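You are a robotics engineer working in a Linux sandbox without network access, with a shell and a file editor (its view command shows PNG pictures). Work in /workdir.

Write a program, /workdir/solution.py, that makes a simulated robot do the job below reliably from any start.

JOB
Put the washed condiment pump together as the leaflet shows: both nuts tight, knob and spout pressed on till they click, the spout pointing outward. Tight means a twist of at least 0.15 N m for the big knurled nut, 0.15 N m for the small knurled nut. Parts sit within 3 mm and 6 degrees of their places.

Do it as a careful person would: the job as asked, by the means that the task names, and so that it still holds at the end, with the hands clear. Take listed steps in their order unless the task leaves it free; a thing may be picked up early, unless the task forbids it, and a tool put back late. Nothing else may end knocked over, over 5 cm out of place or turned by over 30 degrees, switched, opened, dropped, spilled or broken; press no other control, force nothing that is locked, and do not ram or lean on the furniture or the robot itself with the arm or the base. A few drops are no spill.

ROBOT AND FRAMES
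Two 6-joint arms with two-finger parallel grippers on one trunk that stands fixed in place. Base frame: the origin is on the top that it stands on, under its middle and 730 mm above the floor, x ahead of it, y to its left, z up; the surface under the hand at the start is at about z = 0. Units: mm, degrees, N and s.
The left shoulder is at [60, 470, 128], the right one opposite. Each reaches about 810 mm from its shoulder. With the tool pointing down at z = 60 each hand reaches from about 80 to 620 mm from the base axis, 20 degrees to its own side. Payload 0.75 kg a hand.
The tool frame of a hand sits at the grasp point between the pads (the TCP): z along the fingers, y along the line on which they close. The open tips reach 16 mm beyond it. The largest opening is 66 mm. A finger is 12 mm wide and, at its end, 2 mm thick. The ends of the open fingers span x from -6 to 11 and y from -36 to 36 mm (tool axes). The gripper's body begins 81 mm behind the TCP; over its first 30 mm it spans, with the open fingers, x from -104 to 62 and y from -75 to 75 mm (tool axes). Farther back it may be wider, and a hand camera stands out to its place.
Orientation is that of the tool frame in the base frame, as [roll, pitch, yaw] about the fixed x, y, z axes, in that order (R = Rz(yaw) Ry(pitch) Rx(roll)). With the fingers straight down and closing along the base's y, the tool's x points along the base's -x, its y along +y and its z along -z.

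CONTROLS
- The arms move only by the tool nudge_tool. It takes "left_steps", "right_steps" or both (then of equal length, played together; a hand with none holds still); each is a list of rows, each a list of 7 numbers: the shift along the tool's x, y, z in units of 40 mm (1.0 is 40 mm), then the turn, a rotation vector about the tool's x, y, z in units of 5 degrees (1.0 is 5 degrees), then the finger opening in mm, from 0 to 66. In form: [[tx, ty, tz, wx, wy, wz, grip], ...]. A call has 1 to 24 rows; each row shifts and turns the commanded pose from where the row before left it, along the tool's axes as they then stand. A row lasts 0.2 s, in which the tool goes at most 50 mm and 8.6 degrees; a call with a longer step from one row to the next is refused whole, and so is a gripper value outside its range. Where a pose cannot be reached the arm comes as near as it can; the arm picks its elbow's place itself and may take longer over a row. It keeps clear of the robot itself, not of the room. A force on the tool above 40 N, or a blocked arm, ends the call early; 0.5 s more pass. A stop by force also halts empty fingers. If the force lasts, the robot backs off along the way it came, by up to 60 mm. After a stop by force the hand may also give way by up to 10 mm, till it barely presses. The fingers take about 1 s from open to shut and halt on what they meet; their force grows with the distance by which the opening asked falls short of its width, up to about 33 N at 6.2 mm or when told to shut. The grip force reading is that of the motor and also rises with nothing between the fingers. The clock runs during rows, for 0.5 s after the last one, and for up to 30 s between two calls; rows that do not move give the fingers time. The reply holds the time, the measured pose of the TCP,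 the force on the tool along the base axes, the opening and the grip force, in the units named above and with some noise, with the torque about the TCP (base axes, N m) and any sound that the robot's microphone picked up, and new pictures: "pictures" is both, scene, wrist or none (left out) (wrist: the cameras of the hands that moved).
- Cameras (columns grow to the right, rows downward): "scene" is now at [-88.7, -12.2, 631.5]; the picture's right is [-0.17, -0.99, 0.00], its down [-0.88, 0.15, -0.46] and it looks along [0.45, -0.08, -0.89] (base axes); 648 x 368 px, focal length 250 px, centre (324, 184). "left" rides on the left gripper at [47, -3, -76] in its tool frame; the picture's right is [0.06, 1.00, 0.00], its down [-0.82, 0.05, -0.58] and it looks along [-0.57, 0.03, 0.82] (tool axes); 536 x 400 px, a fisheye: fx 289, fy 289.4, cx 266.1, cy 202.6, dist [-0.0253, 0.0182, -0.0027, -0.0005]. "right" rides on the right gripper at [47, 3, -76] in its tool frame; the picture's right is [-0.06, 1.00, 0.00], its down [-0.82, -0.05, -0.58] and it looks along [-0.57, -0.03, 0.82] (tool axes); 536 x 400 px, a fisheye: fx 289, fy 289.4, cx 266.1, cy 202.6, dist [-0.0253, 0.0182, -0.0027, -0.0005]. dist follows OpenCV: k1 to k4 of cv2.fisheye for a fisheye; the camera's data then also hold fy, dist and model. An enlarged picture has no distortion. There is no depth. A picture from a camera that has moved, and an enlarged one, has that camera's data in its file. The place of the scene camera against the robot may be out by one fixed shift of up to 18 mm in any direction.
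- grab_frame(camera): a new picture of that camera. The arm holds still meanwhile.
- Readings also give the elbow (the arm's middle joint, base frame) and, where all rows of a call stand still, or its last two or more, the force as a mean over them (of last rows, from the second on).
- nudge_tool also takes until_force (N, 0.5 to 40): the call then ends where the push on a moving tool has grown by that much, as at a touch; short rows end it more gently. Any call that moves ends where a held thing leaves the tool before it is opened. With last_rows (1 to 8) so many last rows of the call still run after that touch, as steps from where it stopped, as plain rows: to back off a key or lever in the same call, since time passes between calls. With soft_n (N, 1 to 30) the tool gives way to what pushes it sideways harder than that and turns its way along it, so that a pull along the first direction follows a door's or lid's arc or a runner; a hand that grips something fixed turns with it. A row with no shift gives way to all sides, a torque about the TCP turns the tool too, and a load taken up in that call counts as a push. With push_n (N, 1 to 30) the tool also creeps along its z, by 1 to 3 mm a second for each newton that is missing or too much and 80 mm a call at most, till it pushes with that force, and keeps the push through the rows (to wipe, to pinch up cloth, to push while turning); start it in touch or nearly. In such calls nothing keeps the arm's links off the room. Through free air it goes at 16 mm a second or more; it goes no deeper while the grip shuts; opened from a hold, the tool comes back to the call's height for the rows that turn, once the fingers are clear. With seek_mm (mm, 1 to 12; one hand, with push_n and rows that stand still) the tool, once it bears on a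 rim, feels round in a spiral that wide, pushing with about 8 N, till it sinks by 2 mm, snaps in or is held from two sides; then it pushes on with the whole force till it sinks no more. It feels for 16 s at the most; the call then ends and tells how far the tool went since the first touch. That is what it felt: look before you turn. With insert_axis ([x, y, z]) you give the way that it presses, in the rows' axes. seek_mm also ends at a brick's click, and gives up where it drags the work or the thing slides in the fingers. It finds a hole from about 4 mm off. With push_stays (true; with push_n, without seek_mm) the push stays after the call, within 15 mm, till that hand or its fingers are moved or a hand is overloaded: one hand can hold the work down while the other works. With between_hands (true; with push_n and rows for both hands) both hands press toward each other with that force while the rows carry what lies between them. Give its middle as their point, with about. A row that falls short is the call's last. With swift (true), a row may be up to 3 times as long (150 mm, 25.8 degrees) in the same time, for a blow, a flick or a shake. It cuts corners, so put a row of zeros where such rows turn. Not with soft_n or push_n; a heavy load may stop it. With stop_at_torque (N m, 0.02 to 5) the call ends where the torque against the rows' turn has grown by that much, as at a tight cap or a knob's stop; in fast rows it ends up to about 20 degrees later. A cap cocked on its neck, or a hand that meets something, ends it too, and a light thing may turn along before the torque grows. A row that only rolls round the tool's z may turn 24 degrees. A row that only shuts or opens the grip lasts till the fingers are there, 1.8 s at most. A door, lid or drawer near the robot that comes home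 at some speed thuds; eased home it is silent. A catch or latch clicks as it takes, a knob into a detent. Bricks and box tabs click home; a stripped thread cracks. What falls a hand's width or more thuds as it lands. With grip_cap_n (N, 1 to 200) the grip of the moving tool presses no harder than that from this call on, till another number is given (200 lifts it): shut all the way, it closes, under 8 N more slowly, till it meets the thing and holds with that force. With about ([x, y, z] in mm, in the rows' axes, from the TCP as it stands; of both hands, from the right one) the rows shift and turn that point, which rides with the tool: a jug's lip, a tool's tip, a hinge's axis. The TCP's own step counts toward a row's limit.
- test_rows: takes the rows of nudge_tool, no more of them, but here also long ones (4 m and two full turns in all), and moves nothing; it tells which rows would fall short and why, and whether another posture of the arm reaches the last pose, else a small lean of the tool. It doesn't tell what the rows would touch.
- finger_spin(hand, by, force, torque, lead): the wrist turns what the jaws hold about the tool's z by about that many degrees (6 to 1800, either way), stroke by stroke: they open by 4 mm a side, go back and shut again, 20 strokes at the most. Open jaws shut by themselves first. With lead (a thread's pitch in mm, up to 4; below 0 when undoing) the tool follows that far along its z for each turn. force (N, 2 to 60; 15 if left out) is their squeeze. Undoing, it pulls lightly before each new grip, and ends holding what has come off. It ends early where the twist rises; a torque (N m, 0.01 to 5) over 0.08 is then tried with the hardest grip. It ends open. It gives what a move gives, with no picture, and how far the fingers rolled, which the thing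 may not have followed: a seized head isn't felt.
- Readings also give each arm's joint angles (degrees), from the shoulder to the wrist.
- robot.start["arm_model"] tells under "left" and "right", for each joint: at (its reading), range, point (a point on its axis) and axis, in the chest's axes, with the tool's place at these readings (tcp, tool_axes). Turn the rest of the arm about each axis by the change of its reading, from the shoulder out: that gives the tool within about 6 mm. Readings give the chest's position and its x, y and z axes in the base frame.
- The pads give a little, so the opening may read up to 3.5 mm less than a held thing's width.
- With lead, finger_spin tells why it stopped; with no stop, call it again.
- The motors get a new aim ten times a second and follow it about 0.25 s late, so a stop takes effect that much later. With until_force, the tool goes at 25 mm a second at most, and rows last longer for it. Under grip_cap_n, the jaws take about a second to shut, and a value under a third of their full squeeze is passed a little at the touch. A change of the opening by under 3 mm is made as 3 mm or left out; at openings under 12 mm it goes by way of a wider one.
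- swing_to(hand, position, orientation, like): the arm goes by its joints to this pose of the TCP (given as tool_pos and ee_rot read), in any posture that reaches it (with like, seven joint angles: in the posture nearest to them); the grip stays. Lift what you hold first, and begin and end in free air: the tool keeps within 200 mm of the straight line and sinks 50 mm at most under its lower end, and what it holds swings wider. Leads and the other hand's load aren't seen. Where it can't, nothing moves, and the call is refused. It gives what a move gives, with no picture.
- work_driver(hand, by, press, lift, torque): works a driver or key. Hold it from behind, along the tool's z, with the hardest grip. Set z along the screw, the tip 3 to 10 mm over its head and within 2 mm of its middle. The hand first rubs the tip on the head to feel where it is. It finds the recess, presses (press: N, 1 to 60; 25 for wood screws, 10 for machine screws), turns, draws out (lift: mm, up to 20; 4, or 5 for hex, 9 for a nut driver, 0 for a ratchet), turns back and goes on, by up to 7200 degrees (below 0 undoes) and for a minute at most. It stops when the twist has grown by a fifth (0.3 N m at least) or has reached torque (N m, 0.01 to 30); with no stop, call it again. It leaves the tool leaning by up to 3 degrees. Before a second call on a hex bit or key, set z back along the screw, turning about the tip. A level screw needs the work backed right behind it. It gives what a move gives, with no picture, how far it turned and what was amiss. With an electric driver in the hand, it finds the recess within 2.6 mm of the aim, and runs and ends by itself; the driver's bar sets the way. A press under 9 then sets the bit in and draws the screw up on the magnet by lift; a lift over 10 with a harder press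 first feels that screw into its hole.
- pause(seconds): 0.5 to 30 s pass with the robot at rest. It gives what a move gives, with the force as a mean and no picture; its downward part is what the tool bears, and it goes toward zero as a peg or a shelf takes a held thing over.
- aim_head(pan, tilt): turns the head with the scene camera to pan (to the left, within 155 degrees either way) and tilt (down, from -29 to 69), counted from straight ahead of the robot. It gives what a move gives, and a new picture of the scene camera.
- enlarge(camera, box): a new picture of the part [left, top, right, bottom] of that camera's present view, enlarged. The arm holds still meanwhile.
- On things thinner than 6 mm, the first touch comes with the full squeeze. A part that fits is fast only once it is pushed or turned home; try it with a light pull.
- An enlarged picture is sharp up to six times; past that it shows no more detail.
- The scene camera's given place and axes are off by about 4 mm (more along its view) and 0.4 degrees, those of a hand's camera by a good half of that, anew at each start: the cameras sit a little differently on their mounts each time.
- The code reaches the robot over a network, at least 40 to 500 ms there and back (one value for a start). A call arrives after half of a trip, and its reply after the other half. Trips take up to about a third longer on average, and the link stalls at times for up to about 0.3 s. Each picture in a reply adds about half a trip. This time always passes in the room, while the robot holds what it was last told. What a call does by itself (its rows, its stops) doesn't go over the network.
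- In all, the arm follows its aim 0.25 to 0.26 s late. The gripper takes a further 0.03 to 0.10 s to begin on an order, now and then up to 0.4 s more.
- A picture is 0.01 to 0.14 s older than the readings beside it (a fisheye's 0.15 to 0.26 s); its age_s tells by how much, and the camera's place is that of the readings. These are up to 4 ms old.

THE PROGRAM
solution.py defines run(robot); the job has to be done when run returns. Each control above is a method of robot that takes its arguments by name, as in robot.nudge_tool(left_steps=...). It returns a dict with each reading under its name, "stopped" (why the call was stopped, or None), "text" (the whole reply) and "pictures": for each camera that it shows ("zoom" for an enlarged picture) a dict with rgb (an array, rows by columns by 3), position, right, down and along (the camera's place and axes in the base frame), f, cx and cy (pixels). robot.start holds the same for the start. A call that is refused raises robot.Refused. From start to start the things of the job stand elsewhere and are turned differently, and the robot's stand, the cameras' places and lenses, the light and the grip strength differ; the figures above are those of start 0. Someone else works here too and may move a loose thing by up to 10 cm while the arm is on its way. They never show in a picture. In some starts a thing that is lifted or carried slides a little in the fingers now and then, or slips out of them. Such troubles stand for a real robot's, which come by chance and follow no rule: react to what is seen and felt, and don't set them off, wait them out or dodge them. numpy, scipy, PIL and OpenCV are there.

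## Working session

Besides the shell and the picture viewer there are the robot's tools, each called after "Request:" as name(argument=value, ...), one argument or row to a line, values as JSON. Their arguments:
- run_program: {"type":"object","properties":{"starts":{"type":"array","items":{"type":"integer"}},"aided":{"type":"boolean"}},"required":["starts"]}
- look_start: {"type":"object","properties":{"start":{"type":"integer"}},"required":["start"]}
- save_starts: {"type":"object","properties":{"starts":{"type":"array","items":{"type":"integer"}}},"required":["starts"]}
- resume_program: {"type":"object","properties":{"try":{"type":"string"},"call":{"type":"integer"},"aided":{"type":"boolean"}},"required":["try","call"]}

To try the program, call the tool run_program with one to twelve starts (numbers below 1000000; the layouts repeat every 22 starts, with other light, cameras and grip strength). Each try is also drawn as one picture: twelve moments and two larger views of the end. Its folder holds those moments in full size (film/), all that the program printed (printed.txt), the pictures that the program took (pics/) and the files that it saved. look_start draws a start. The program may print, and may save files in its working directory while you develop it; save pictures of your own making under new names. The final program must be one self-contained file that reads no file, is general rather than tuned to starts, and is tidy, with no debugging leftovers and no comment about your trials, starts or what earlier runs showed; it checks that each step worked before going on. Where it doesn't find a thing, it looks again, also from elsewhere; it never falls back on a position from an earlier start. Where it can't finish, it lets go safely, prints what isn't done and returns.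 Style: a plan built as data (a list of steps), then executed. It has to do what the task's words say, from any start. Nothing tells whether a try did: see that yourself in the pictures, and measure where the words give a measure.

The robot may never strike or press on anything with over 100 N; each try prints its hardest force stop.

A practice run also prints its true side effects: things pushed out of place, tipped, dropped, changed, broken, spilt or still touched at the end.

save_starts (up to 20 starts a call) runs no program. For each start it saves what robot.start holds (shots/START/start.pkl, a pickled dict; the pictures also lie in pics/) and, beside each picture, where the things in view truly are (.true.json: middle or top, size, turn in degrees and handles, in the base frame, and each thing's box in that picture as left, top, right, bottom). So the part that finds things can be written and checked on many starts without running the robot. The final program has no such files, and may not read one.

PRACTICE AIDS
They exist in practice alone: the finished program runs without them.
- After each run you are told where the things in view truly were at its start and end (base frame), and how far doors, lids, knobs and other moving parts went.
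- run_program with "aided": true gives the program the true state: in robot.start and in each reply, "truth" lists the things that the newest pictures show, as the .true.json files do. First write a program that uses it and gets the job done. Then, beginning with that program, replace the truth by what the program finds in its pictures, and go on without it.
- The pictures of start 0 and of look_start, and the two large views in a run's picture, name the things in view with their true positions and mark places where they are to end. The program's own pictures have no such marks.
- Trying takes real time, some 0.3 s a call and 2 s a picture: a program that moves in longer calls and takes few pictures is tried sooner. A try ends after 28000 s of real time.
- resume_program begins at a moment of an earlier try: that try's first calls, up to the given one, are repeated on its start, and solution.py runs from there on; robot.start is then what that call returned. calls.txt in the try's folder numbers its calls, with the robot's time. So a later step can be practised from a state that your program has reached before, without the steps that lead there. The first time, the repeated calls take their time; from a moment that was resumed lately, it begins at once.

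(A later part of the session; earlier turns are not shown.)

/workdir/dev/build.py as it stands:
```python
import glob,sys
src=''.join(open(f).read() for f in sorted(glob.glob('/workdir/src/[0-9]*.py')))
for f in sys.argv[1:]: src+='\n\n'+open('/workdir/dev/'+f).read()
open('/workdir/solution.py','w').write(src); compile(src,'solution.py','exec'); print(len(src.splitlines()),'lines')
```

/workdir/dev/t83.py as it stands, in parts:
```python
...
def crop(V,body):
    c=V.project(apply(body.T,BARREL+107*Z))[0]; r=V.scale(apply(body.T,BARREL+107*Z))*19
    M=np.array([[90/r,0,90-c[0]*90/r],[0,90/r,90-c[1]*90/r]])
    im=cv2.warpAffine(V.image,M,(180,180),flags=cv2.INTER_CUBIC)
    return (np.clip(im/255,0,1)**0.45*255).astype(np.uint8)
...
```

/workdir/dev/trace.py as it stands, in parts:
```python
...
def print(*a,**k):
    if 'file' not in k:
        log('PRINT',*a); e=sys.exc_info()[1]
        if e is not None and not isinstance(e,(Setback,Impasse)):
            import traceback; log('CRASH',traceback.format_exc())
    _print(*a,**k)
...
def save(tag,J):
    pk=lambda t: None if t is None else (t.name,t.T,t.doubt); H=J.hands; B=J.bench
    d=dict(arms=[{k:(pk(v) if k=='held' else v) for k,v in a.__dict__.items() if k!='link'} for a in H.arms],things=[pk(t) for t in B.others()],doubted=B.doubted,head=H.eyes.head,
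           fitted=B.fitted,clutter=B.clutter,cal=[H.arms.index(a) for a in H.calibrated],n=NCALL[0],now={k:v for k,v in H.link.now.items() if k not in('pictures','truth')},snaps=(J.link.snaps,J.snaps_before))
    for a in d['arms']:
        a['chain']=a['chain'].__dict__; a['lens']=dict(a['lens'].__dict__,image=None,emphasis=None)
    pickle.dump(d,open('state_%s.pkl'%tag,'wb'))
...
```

Request:
run_program(
  starts=[5501,5503,5505,5507,5509,5511,5513,5515,5517,5519],
)

```text
start 5501: the program ran to its end; ended at 1094 s after 553 calls; force stops 0; side effects: none; picture: runs/087_start5501/film.png
truly, at the start (base frame, mm): pump body middle [254.0, -155.0, 64.0], turned -93.0 degrees; inlet ball middle [49.0, -101.0, 10.0], turned -164.0 degrees; outlet ball middle [309.0, -61.0, 7.0], turned -172.0 degrees; spring middle [258.0, -260.0, 29.0], turned -168.0 degrees; plunger middle [202.0, -26.0, 57.0], turned -40.0 degrees; cover plate middle [390.0, -392.0, 24.0], turned -91.0 degrees; portion collar middle [389.0, -261.0, 8.0], turned -141.0 degrees; portion collar middle [328.0, -221.0, 8.0], turned 82.0 degrees; big knurled nut middle [215.0, -498.0, 16.0], turned 178.0 degrees; small knurled nut middle [125.0, -242.0, 7.0], turned 138.0 degrees; plunger knob middle [361.0, -165.0, 13.0], turned -177.0 degrees; pump spout middle [460.0, 120.0, 17.0], turned 157.0 degrees; dispenser lid middle [389.0, 540.0, 18.0], turned -90.0 degrees; leaflet middle [558.0, 540.0, 133.0], turned -90.0 degrees; divider middle [284.0, 379.0, 36.0], turned -90.0 degrees; drying board middle [316.0, -391.0, 10.0], turned -91.0 degrees
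truly, at the end (base frame, mm): pump body middle [254.0, -156.0, 64.0], turned -93.0 degrees; cover plate middle [254.0, -157.0, 89.0], turned -93.0 degrees; portion collar middle [256.0, -123.0, 121.0], turned -97.0 degrees; portion collar middle [256.0, -123.0, 136.0], turned 18.0 degrees; big knurled nut middle [256.0, -123.0, 103.0], turned -3.0 degrees; small knurled nut middle [252.0, -193.0, 100.0], turned -43.0 degrees; plunger knob middle [256.0, -123.0, 177.0], turned -61.0 degrees; pump spout middle [250.0, -220.0, 135.0], turned -93.0 degrees; divider middle [284.0, 379.0, 36.0], turned -90.0 degrees; dispenser lid middle [389.0, 540.0, 18.0], turned -90.0 degrees; divider middle [284.0, 346.0, 36.0], turned -90.0 degrees; label dispenser middle [254.0, 540.0, 35.0], turned -90.0 degrees; drying board middle [316.0, -391.0, 10.0], turned -91.0 degrees; divider middle [284.0, 313.0, 36.0], turned -90.0 degrees; leaflet middle [558.0, 540.0, 133.0], turned -90.0 degrees; divider middle [284.0, 280.0, 36.0], turned -90.0 degrees
The pump is put together.

start 5503: the program ran to its end; ended at 1007 s after 522 calls; force stops 0; side effects: none; picture: runs/087_start5503/film.png
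truly, at the start (base frame, mm): pump body middle [345.0, -238.0, 64.0], turned 62.0 degrees; inlet ball middle [234.0, 122.0, 10.0], turned 97.0 degrees; outlet ball middle [130.0, 59.0, 7.0], turned -106.0 degrees; spring middle [98.0, -27.0, 29.0], turned -177.0 degrees; plunger middle [326.0, -116.0, 49.0], turned 99.0 degrees; cover plate middle [389.0, -429.0, 24.0], turned -88.0 degrees; portion collar middle [236.0, -259.0, 8.0], turned -60.0 degrees; portion collar middle [241.0, -537.0, 12.0], turned -176.0 degrees; big knurled nut middle [169.0, -180.0, 11.0], turned 26.0 degrees; small knurled nut middle [313.0, -382.0, 15.0], turned -32.0 degrees; plunger knob middle [199.0, -349.0, 21.0], turned -31.0 degrees; pump spout middle [363.0, 127.0, 17.0], turned 174.0 degrees; leaflet middle [558.0, 490.0, 133.0], turned -90.0 degrees; dispenser lid middle [389.0, 490.0, 18.0], turned -90.0 degrees; drying board middle [315.0, -432.0, 10.0], turned -88.0 degrees; label dispenser middle [254.0, 490.0, 35.0], turned -90.0 degrees
truly, at the end (base frame, mm): pump body middle [344.0, -240.0, 64.0], turned 62.0 degrees; plunger middle [329.0, -268.0, 125.0], turned -33.0 degrees; cover plate middle [343.0, -239.0, 89.0], turned 62.0 degrees; portion collar middle [329.0, -268.0, 121.0], turned 32.0 degrees; portion collar middle [329.0, -268.0, 136.0], turned -56.0 degrees; big knurled nut middle [329.0, -269.0, 103.0], turned 165.0 degrees; small knurled nut middle [362.0, -207.0, 100.0], turned 153.0 degrees; plunger knob middle [329.0, -268.0, 177.0], turned 46.0 degrees; pump spout middle [374.0, -183.0, 135.0], turned 62.0 degrees; dispenser lid middle [389.0, 490.0, 18.0], turned -90.0 degrees; label dispenser middle [254.0, 490.0, 35.0], turned -90.0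 degrees; drying board middle [315.0, -432.0, 10.0], turned -88.0 degrees; divider middle [284.0, 329.0, 36.0], turned -90.0 degrees; leaflet middle [558.0, 490.0, 133.0], turned -90.0 degrees; divider middle [284.0, 296.0, 36.0], turned -90.0 degrees; divider middle [284.0, 263.0, 36.0], turned -90.0 degrees
The pump is put together.

start 5505: the program ran to its end; ended at 1088 s after 506 calls; force stops 0; side effects: none; picture: runs/087_start5505/film.png
truly, at the start (base frame, mm): pump body middle [360.0, -182.0, 64.0], turned 160.0 degrees; inlet ball middle [291.0, 115.0, 18.0], turned -104.0 degrees; outlet ball middle [161.0, 51.0, 7.0], turned 84.0 degrees; spring middle [307.0, -82.0, 29.0], turned -144.0 degrees; plunger middle [170.0, -130.0, 49.0], turned 74.0 degrees; cover plate middle [417.0, -376.0, 24.0], turned -88.0 degrees; portion collar middle [175.0, -343.0, 8.0], turned 110.0 degrees; portion collar middle [190.0, -394.0, 8.0], turned -81.0 degrees; big knurled nut middle [211.0, -457.0, 15.0], turned -48.0 degrees; small knurled nut middle [183.0, -195.0, 7.0], turned -49.0 degrees; plunger knob middle [347.0, -499.0, 13.0], turned -154.0 degrees; pump spout middle [288.0, -1.0, 19.0], turned -116.0 degrees; divider middle [334.0, 379.0, 36.0], turned -90.0 degrees; dispenser lid middle [439.0, 540.0, 18.0], turned -90.0 degrees; divider middle [334.0, 346.0, 36.0], turned -90.0 degrees; label dispenser middle [304.0, 540.0, 35.0], turned -90.0 degrees
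truly, at the end (base frame, mm): pump body middle [358.0, -184.0, 64.0], turned 159.0 degrees; inlet ball middle [390.0, -196.0, 28.0], turned -155.0 degrees; plunger middle [389.0, -196.0, 125.0], turned 38.0 degrees; cover plate middle [358.0, -185.0, 89.0], turned 159.0 degrees; portion collar middle [389.0, -196.0, 121.0], turned 164.0 degrees; portion collar middle [389.0, -196.0, 136.0], turned 65.0 degrees; big knurled nut middle [389.0, -196.0, 103.0], turned 114.0 degrees; small knurled nut middle [324.0, -171.0, 100.0], turned -20.0 degrees; plunger knob middle [389.0, -196.0, 177.0], turned -86.0 degrees; pump spout middle [299.0, -161.0, 135.0], turned 159.0 degrees; divider middle [334.0, 379.0, 36.0], turned -90.0 degrees; label dispenser middle [304.0, 540.0, 35.0], turned -90.0 degrees; divider middle [334.0, 346.0, 36.0], turned -90.0 degrees; divider middle [334.0, 313.0, 36.0], turned -90.0 degrees; dispenser lid middle [439.0, 540.0, 18.0], turned -90.0 degrees; drying board middle [343.0, -378.0, 10.0], turned -88.0 degrees
The pump is put together.

start 5507: the program ran to its end; ended at 1108 s after 567 calls; force stops 0; side effects: none; picture: runs/087_start5507/film.png
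truly, at the start (base frame, mm): pump body middle [334.0, -219.0, 64.0], turned 178.0 degrees; inlet ball middle [436.0, -75.0, 10.0], turned 132.0 degrees; outlet ball middle [161.0, -260.0, 7.0], turned -14.0 degrees; spring middle [464.0, -144.0, 29.0], turned -113.0 degrees; plunger middle [485.0, 117.0, 49.0], turned 140.0 degrees; cover plate middle [418.0, -385.0, 24.0], turned -90.0 degrees; portion collar middle [220.0, -221.0, 8.0], turned 57.0 degrees; portion collar middle [327.0, -512.0, 8.0], turned -164.0 degrees; big knurled nut middle [260.0, -106.0, 11.0], turned -136.0 degrees; small knurled nut middle [145.0, -320.0, 7.0], turned 157.0 degrees; plunger knob middle [93.0, -248.0, 13.0], turned 7.0 degrees; pump spout middle [296.0, 134.0, 19.0], turned -139.0 degrees; divider middle [334.0, 380.0, 36.0], turned -90.0 degrees; dispenser lid middle [439.0, 540.0, 18.0], turned -90.0 degrees; divider middle [334.0, 347.0, 36.0], turned -90.0 degrees; label dispenser middle [304.0, 540.0, 35.0], turned -90.0 degrees
truly, at the end (base frame, mm): pump body middle [332.0, -222.0, 64.0], turned 176.0 degrees; plunger middle [365.0, -224.0, 125.0], turned -136.0 degrees; cover plate middle [333.0, -223.0, 89.0], turned 176.0 degrees; portion collar middle [365.0, -224.0, 121.0], turned -127.0 degrees; portion collar middle [365.0, -224.0, 136.0], turned 163.0 degrees; big knurled nut middle [365.0, -224.0, 103.0], turned -19.0 degrees; small knurled nut middle [295.0, -219.0, 100.0], turned -169.0 degrees; plunger knob middle [365.0, -224.0, 177.0], turned -43.0 degrees; pump spout middle [268.0, -218.0, 135.0], turned 177.0 degrees; divider middle [334.0, 380.0, 36.0], turned -90.0 degrees; label dispenser middle [304.0, 540.0, 35.0], turned -90.0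 degrees; divider middle [334.0, 347.0, 36.0], turned -90.0 degrees; divider middle [334.0, 314.0, 36.0], turned -90.0 degrees; dispenser lid middle [439.0, 540.0, 18.0], turned -90.0 degrees; drying board middle [344.0, -385.0, 10.0], turned -90.0 degrees; divider middle [334.0, 281.0, 36.0], turned -90.0 degrees
lay the cover plate on: the right arm was stopped in row 7 (right hand): the held thing left the tool; the commanded pose is now the measured one
put the spout on the riser: the left arm was stopped in row 12 (left hand): the held thing left the tool; the commanded pose is now the measured one
The pump is put together.

start 5509: the program ran to its end; ended at 1259 s after 580 calls; force stops 0; side effects: none; picture: runs/087_start5509/film.png
truly, at the start (base frame, mm): pump body middle [408.0, -107.0, 64.0], turned 176.0 degrees; inlet ball middle [292.0, -211.0, 10.0], turned 158.0 degrees; outlet ball middle [125.0, -13.0, 7.0], turned 82.0 degrees; spring middle [169.0, 21.0, 29.0], turned 173.0 degrees; plunger middle [474.0, 202.0, 11.0], turned -10.0 degrees; cover plate middle [436.0, -371.0, 24.0], turned -84.0 degrees; portion collar middle [442.0, -475.0, 12.0], turned 56.0 degrees; portion collar middle [346.0, -276.0, 12.0], turned 120.0 degrees; big knurled nut middle [219.0, -162.0, 11.0], turned -56.0 degrees; small knurled nut middle [264.0, -350.0, 15.0], turned 101.0 degrees; plunger knob middle [183.0, -316.0, 13.0], turned -152.0 degrees; pump spout middle [439.0, 5.0, 18.0], turned 157.0 degrees; divider middle [334.0, 380.0, 36.0], turned -90.0 degrees; dispenser lid middle [439.0, 540.0, 18.0], turned -90.0 degrees; divider middle [334.0, 347.0, 36.0], turned -90.0 degrees; label dispenser middle [304.0, 540.0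, 35.0], turned -90.0 degrees
truly, at the end (base frame, mm): pump body middle [407.0, -108.0, 64.0], turned 176.0 degrees; cover plate middle [407.0, -108.0, 89.0], turned 176.0 degrees; portion collar middle [440.0, -110.0, 136.0], turned -167.0 degrees; portion collar middle [440.0, -110.0, 121.0], turned 70.0 degrees; big knurled nut middle [440.0, -110.0, 103.0], turned 166.0 degrees; small knurled nut middle [370.0, -105.0, 100.0], turned 101.0 degrees; plunger knob middle [440.0, -110.0, 177.0], turned -53.0 degrees; pump spout middle [343.0, -103.0, 135.0], turned 176.0 degrees; divider middle [334.0, 380.0, 36.0], turned -90.0 degrees; label dispenser middle [304.0, 540.0, 35.0], turned -90.0 degrees; divider middle [334.0, 347.0, 36.0], turned -90.0 degrees; dispenser lid middle [439.0, 540.0, 18.0], turned -90.0 degrees; divider middle [334.0, 314.0, 36.0], turned -90.0 degrees; drying board middle [363.0, -378.0, 10.0], turned -84.0 degrees; divider middle [334.0, 281.0, 36.0], turned -90.0 degrees; purple napkin middle [235.0, -642.0, 23.0], its own corners [[262.0, -601.0, 5.0], [318.0, -693.0, 6.0], [168.0, -674.0, 5.0], [195.0, -590.0, 53.0]], 17% lying open
put the plunger into the barrel: the plunger has shifted in the fingers
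lay the cover plate on: the right arm was stopped in row 23 (right hand): the held thing left the tool; the commanded pose is now the measured one
The pump is put together.

start 5511: the program ran to its end; ended at 1065 s after 583 calls; force stops 0; side effects: none; picture: runs/087_start5511/film.png
truly, at the start (base frame, mm): pump body middle [342.0, -180.0, 64.0], turned -90.0 degrees; inlet ball middle [195.0, 153.0, 10.0], turned 111.0 degrees; outlet ball middle [192.0, -150.0, 7.0], turned 159.0 degrees; spring middle [73.0, 82.0, 29.0], turned -140.0 degrees; plunger middle [165.0, -11.0, 49.0], turned 91.0 degrees; cover plate middle [418.0, -385.0, 24.0], turned -90.0 degrees; portion collar middle [437.0, -115.0, 8.0], turned -61.0 degrees; portion collar middle [476.0, -179.0, 8.0], turned 47.0 degrees; big knurled nut middle [281.0, -311.0, 19.0], turned 63.0 degrees; small knurled nut middle [185.0, -205.0, 7.0], turned 44.0 degrees; plunger knob middle [418.0, -503.0, 13.0], turned -142.0 degrees; pump spout middle [239.0, -158.0, 17.0], turned -81.0 degrees; divider middle [334.0, 379.0, 36.0], turned -90.0 degrees; dispenser lid middle [439.0, 540.0, 18.0], turned -90.0 degrees; divider middle [334.0, 346.0, 36.0], turned -90.0 degrees; label dispenser middle [304.0, 540.0, 35.0], turned -90.0 degrees
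truly, at the end (base frame, mm): pump body middle [341.0, -180.0, 64.0], turned -90.0 degrees; inlet ball middle [341.0, -148.0, 28.0], turned 81.0 degrees; plunger middle [341.0, -148.0, 125.0], turned 1.0 degrees; cover plate middle [341.0, -181.0, 89.0], turned -90.0 degrees; portion collar middle [341.0, -148.0, 121.0], turned -106.0 degrees; portion collar middle [341.0, -148.0, 136.0], turned 60.0 degrees; big knurled nut middle [341.0, -147.0, 103.0], turned -55.0 degrees; small knurled nut middle [341.0, -217.0, 100.0], turned -46.0 degrees; plunger knob middle [341.0, -148.0, 177.0], turned 22.0 degrees; pump spout middle [341.0, -244.0, 135.0], turned -90.0 degrees; divider middle [334.0, 379.0, 36.0], turned -90.0 degrees; label dispenser middle [304.0, 540.0, 35.0], turned -90.0 degrees; divider middle [334.0, 346.0, 36.0], turned -90.0 degrees; divider middle [334.0, 313.0, 36.0], turned -90.0 degrees; dispenser lid middle [439.0, 540.0, 18.0], turned -90.0 degrees; drying board middle [344.0, -385.0, 10.0], turned -90.0 degrees
put the small nut on the riser: the right arm was stopped in row 6 (right hand): the held thing left the tool; the commanded pose is now the measured one
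The pump is put together.

start 5513: the program ran to its end; ended at 1116 s after 571 calls; force stops 0; side effects: none; picture: runs/087_start5513/film.png
truly, at the start (base frame, mm): pump body middle [319.0, -139.0, 64.0], turned 148.0 degrees; inlet ball middle [481.0, 119.0, 10.0], turned -115.0 degrees; outlet ball middle [440.0, 196.0, 7.0], turned -51.0 degrees; spring middle [193.0, -12.0, 14.0], turned 89.0 degrees; plunger middle [447.0, -107.0, 49.0], turned 18.0 degrees; cover plate middle [418.0, -385.0, 24.0], turned -90.0 degrees; portion collar middle [453.0, -243.0, 8.0], turned -144.0 degrees; portion collar middle [245.0, -488.0, 12.0], turned 9.0 degrees; big knurled nut middle [156.0, -327.0, 11.0], turned -52.0 degrees; small knurled nut middle [177.0, -244.0, 7.0], turned 147.0 degrees; plunger knob middle [255.0, -368.0, 21.0], turned 86.0 degrees; pump spout middle [174.0, 95.0, 17.0], turned -160.0 degrees; divider middle [334.0, 379.0, 36.0], turned -90.0 degrees; dispenser lid middle [439.0, 540.0, 18.0], turned -90.0 degrees; divider middle [334.0, 346.0, 36.0], turned -90.0 degrees; drying board middle [344.0, -385.0, 10.0], turned -90.0 degrees
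truly, at the end (base frame, mm): pump body middle [318.0, -140.0, 64.0], turned 147.0 degrees; outlet ball middle [287.0, -120.0, 124.0], turned 31.0 degrees; plunger middle [346.0, -157.0, 125.0], turned 13.0 degrees; cover plate middle [318.0, -140.0, 89.0], turned 147.0 degrees; portion collar middle [346.0, -157.0, 121.0], turned 19.0 degrees; portion collar middle [346.0, -157.0, 136.0], turned 174.0 degrees; big knurled nut middle [346.0, -158.0, 103.0], turned -56.0 degrees; small knurled nut middle [287.0, -120.0, 100.0], turned -166.0 degrees; plunger knob middle [346.0, -157.0, 177.0], turned -112.0 degrees; pump spout middle [264.0, -105.0, 135.0], turned 148.0 degrees; divider middle [334.0, 379.0, 36.0], turned -90.0 degrees; label dispenser middle [304.0, 540.0, 35.0], turned -90.0 degrees; divider middle [334.0, 346.0, 36.0], turned -90.0 degrees; drying board middle [344.0, -385.0, 10.0], turned -90.0 degrees; divider middle [334.0, 313.0, 36.0], turned -90.0 degrees; dispenser lid middle [439.0, 540.0, 18.0], turned -90.0 degrees
The pump is put together.

start 5515: the program ran to its end; ended at 855 s after 464 calls; force stops 0; side effects: none; picture: runs/087_start5515/film.png
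truly, at the start (base frame, mm): pump body middle [277.0, -132.0, 64.0], turned 168.0 degrees; inlet ball middle [142.0, -170.0, 10.0], turned 83.0 degrees; outlet ball middle [311.0, 153.0, 7.0], turned -145.0 degrees; spring middle [451.0, -148.0, 29.0], turned 171.0 degrees; plunger middle [444.0, -237.0, 49.0], turned -130.0 degrees; cover plate middle [428.0, -395.0, 24.0], turned -88.0 degrees; portion collar middle [389.0, -114.0, 8.0], turned 68.0 degrees; portion collar middle [306.0, -345.0, 16.0], turned 67.0 degrees; big knurled nut middle [166.0, -275.0, 11.0], turned 145.0 degrees; small knurled nut middle [321.0, -224.0, 7.0], turned 105.0 degrees; plunger knob middle [246.0, -237.0, 13.0], turned -93.0 degrees; pump spout middle [373.0, 45.0, 19.0], turned 122.0 degrees; divider middle [334.0, 380.0, 36.0], turned -90.0 degrees; dispenser lid middle [439.0, 540.0, 18.0], turned -90.0 degrees; divider middle [334.0, 347.0, 36.0], turned -90.0 degrees; label dispenser middle [304.0, 540.0, 35.0], turned -90.0 degrees
truly, at the end (base frame, mm): pump body middle [276.0, -135.0, 64.0], turned 167.0 degrees; spring middle [308.0, -143.0, 47.0], turned -173.0 degrees; plunger middle [308.0, -142.0, 125.0], turned -8.0 degrees; cover plate middle [276.0, -136.0, 89.0], turned 167.0 degrees; portion collar middle [308.0, -142.0, 136.0], turned -34.0 degrees; portion collar middle [308.0, -141.0, 121.0], turned 85.0 degrees; big knurled nut middle [309.0, -142.0, 103.0], turned -135.0 degrees; small knurled nut middle [240.0, -127.0, 100.0], turned 81.0 degrees; plunger knob middle [308.0, -142.0, 177.0], turned -60.0 degrees; pump spout middle [214.0, -121.0, 135.0], turned 167.0 degrees; divider middle [334.0, 380.0, 36.0], turned -90.0 degrees; label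 dispenser middle [304.0, 540.0, 35.0], turned -90.0 degrees; divider middle [334.0, 347.0, 36.0], turned -90.0 degrees; divider middle [334.0, 314.0, 36.0], turned -90.0 degrees; drying board middle [355.0, -398.0, 10.0], turned -88.0 degrees; dispenser lid middle [439.0, 540.0, 18.0], turned -90.0 degrees
The pump is put together.

start 5517: the program ran to its end; ended at 963 s after 484 calls; force stops 0; side effects: none; picture: runs/087_start5517/film.png
truly, at the start (base frame, mm): pump body middle [420.0, -192.0, 64.0], turned 145.0 degrees; inlet ball middle [348.0, -27.0, 18.0], turned 134.0 degrees; outlet ball middle [349.0, 21.0, 15.0], turned 106.0 degrees; spring middle [330.0, 88.0, 37.0], turned -37.0 degrees; plunger middle [350.0, -79.0, 49.0], turned 48.0 degrees; cover plate middle [401.0, -382.0, 24.0], turned -93.0 degrees; portion collar middle [248.0, -431.0, 16.0], turned -30.0 degrees; portion collar middle [246.0, -225.0, 8.0], turned -163.0 degrees; big knurled nut middle [264.0, -99.0, 11.0], turned -7.0 degrees; small knurled nut middle [351.0, -507.0, 7.0], turned -172.0 degrees; plunger knob middle [287.0, -295.0, 21.0], turned -48.0 degrees; pump spout middle [153.0, -48.0, 11.0], turned 149.0 degrees; divider middle [334.0, 380.0, 36.0], turned -90.0 degrees; dispenser lid middle [439.0, 540.0, 18.0], turned -90.0 degrees; drying board middle [327.0, -379.0, 10.0], turned -93.0 degrees; divider middle [334.0, 347.0, 36.0], turned -90.0 degrees
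truly, at the end (base frame, mm): pump body middle [418.0, -193.0, 64.0], turned 144.0 degrees; spring middle [445.0, -213.0, 47.0], turned -62.0 degrees; plunger middle [445.0, -212.0, 125.0], turned 116.0 degrees; cover plate middle [417.0, -193.0, 89.0], turned 144.0 degrees; portion collar middle [445.0, -212.0, 136.0], turned -143.0 degrees; portion collar middle [445.0, -212.0, 121.0], turned 145.0 degrees; big knurled nut middle [445.0, -212.0, 103.0], turned 62.0 degrees; small knurled nut middle [389.0, -171.0, 100.0], turned 5.0 degrees; plunger knob middle [445.0, -212.0, 177.0], turned -68.0 degrees; pump spout middle [367.0, -155.0, 135.0], turned 144.0 degrees; divider middle [334.0, 380.0, 36.0], turned -90.0 degrees; label dispenser middle [304.0, 540.0, 35.0], turned -90.0 degrees; divider middle [334.0, 347.0, 36.0], turned -90.0 degrees; dispenser lid middle [439.0, 540.0, 18.0], turned -90.0 degrees; divider middle [334.0, 314.0, 36.0], turned -90.0 degrees; drying board middle [327.0, -379.0, 10.0], turned -93.0 degrees
The pump is put together.

start 5519: the program ran to its end; ended at 1063 s after 565 calls; force stops 0; side effects: none; picture: runs/087_start5519/film.png
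truly, at the start (base frame, mm): pump body middle [338.0, -192.0, 64.0], turned -88.0 degrees; inlet ball middle [364.0, -21.0, 18.0], turned 71.0 degrees; outlet ball middle [410.0, -132.0, 7.0], turned 92.0 degrees; spring middle [442.0, 66.0, 37.0], turned -131.0 degrees; plunger middle [213.0, -89.0, 49.0], turned 124.0 degrees; cover plate middle [418.0, -385.0, 24.0], turned -90.0 degrees; portion collar middle [215.0, -151.0, 8.0], turned 116.0 degrees; portion collar middle [410.0, -199.0, 8.0], turned 57.0 degrees; big knurled nut middle [136.0, -198.0, 11.0], turned -175.0 degrees; small knurled nut middle [424.0, -500.0, 7.0], turned -46.0 degrees; plunger knob middle [251.0, -225.0, 13.0], turned 96.0 degrees; pump spout middle [258.0, 86.0, 18.0], turned 144.0 degrees; divider middle [334.0, 379.0, 36.0], turned -90.0 degrees; dispenser lid middle [439.0, 540.0, 18.0], turned -90.0 degrees; drying board middle [344.0, -385.0, 10.0], turned -90.0 degrees; divider middle [334.0, 346.0, 36.0], turned -90.0 degrees
truly, at the end (base frame, mm): pump body middle [337.0, -192.0, 64.0], turned -90.0 degrees; inlet ball middle [338.0, -158.0, 28.0], turned 35.0 degrees; outlet ball middle [337.0, -229.0, 124.0], turned -58.0 degrees; spring middle [337.0, -159.0, 47.0], turned -51.0 degrees; plunger middle [337.0, -159.0, 125.0], turned -14.0 degrees; cover plate middle [337.0, -192.0, 89.0], turned -90.0 degrees; portion collar middle [337.0, -159.0, 121.0], turned 145.0 degrees; portion collar middle [337.0, -159.0, 136.0], turned -71.0 degrees; big knurled nut middle [337.0, -159.0, 103.0], turned 170.0 degrees; small knurled nut middle [337.0, -229.0, 100.0], turned 113.0 degrees; plunger knob middle [337.0, -159.0, 177.0], turned -174.0 degrees; pump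 spout middle [337.0, -256.0, 135.0], turned -90.0 degrees; divider middle [334.0, 379.0, 36.0], turned -90.0 degrees; label dispenser middle [304.0, 540.0, 35.0], turned -90.0 degrees; divider middle [334.0, 346.0, 36.0], turned -90.0 degrees; divider middle [334.0, 313.0, 36.0], turned -90.0 degrees
put the small nut on the riser: the right arm was stopped in row 6 (right hand): the held thing left the tool; the commanded pose is now the measured one
put the small nut on the riser: the right arm was stopped in row 15 (right hand): the held thing left the tool; the commanded pose is now the measured one
put the spout on the riser: the right arm was stopped in row 6 (right hand): the held thing left the tool; the commanded pose is now the measured one
The pump is put together.
```

```bash
cd /workdir; python - <<'E'
from PIL import Image
import glob
fs=sorted(glob.glob('runs/087_*/film.png')); W=Image.new('RGB',(5*320,2*300))
for i,f in enumerate(fs):
    im=Image.open(f); W.paste(im.crop((250,650,474,860)).resize((320,300),Image.LANCZOS),(i%5*320,i//5*300))
W.save('pics/ends.png')
E
cp solution.py /tmp/final.py; python dev/build.py; cmp solution.py /tmp/final.py && echo same; grep -n "pickle\|log(\|open(" solution.py; grep -n "#" solution.py | grep -v -e "-----" | cut -c1-150; grep -n "print(" solution.py; tail -42 solution.py
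```

```text
2680 lines
same
1590:    logs = np.log(np.maximum(view.image, 0) + 6)
2032:            shades = np.log(view.sample(wall).mean(2) + 10)
33:MISHAPS = (Setback, ValueError, IndexError, QhullError, cv2.error)  # the rest come from a senseless picture
37:# Geometry. Lengths are in mm, angles in degrees, poses are 4 x 4 matrices.
122:# Shapes. Each tells which of its edges an eye sees and which points it hides.
418:# Pictures, and fitting shapes to their edges.
646:# Kinematics of an arm: waist, shoulder, elbow, forearm roll, wrist, wrist roll.
717:# The pump's parts and what stands round them. A part's origin is the middle of
718:# its foot as it sits in the pump; the spout and the riser point along x.
811:# An arm: where its tool truly is, and how to get it where it should be.
816:STIFFNESS = vec(4500, 4500, 4500, 2000, 2000, 2000)  # N mm a degree
1110:# What is on the bench, and how much room it leaves to a hand.
1226:# Choosing grasps and routes.
1542:# Finding things whose places are not known.
1813:# Keeping the bench up to date by what the cameras show.
2050:# Handling parts.
2329:# The steps of the job.
2356:STROKE_START, STROKE = -150, 280  # of the wrist roll
2357:TIGHT = 0.36  # N m as read, which includes the wrist's friction
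2644:# The plan, in the leaflet's order.
2631:                print(f"{due[0].words}: {mishap}")
2678:            print(f"Gave up: {impasse}. Not done:", "; ".join(step.words for step in PLAN[number:]))
2680:    print("The pump is put together.")
            with contextlib.suppress(Impasse, *MISHAPS):
                ending()


# ---------------------------------------------------------------------------
# The plan, in the leaflet's order.
# ---------------------------------------------------------------------------

TRIES = 10
Step = namedtuple("Step", "words action part")
PLAN = [
    Step("find the parts", Job.find, None),
    Step("put the inlet ball into the barrel", Job.put_in, "inlet ball"),
    Step("put the spring into the barrel", Job.put_in, "spring"),
    Step("put the plunger into the barrel", Job.put_in, "plunger"),
    Step("lay the cover plate on", Job.put_in, "cover plate"),
    Step("put the small nut on the riser", Job.put_in, "small nut"),
    Step("tighten the small nut", Job.screw, "small nut"),
    Step("put the big nut on the barrel", Job.put_in, "big nut"),
    Step("tighten the big nut", Job.screw, "big nut"),
    Step("put the outlet ball into the riser", Job.put_in, "outlet ball"),
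    Step("put the spout on the riser", Job.put_in, "spout"),
    Step("point the spout outward", Job.point_outward, "spout"),
    Step("press the spout on", Job.press, "spout"),
    Step("put the first collar on the rod", Job.put_in, "first collar"),
    Step("put the second collar on the rod", Job.put_in, "second collar"),
    Step("put the knob on the rod", Job.put_in, "knob"),
    Step("press the knob on", Job.press, "knob"),
    Step("take the hands away", Job.stand_clear, None),
]


def run(robot):
    job = Job(robot)
    for number, step in enumerate(PLAN):
        try:
            job.carry_out(step)
        except Impasse as impasse:
            job.give_up()
            print(f"Gave up: {impasse}. Not done:", "; ".join(step.words for step in PLAN[number:]))
            return
    print("The pump is put together.")
```

View /workdir/pics/ends.png

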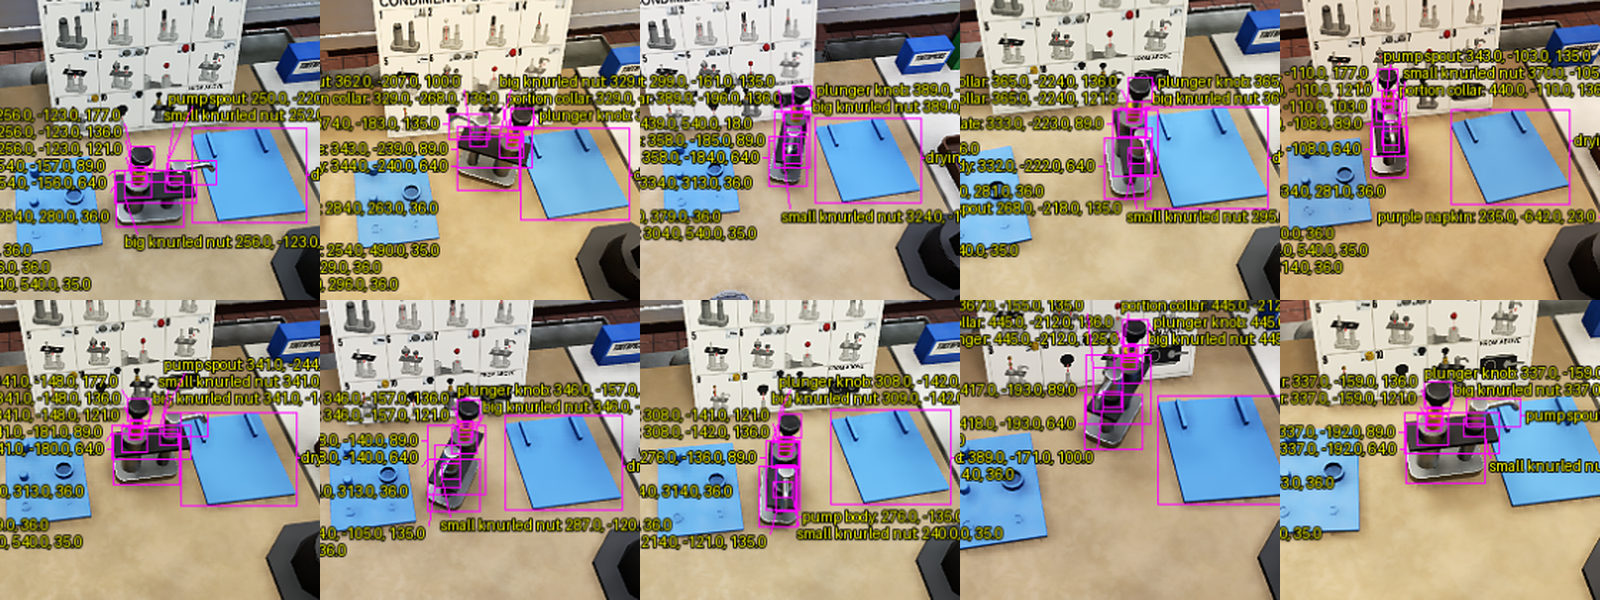

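```bash
cd /workdir && cmp solution.py /tmp/final.py && echo same && wc -l solution.py && python -c "import ast;ast.parse(open('solution.py').read());print('parses')" && grep -nE "open\(|pickle|imwrite|imread|truth|np\.load|np\.save" solution.py | head
```

```text
same
2680 solution.py
parses
```

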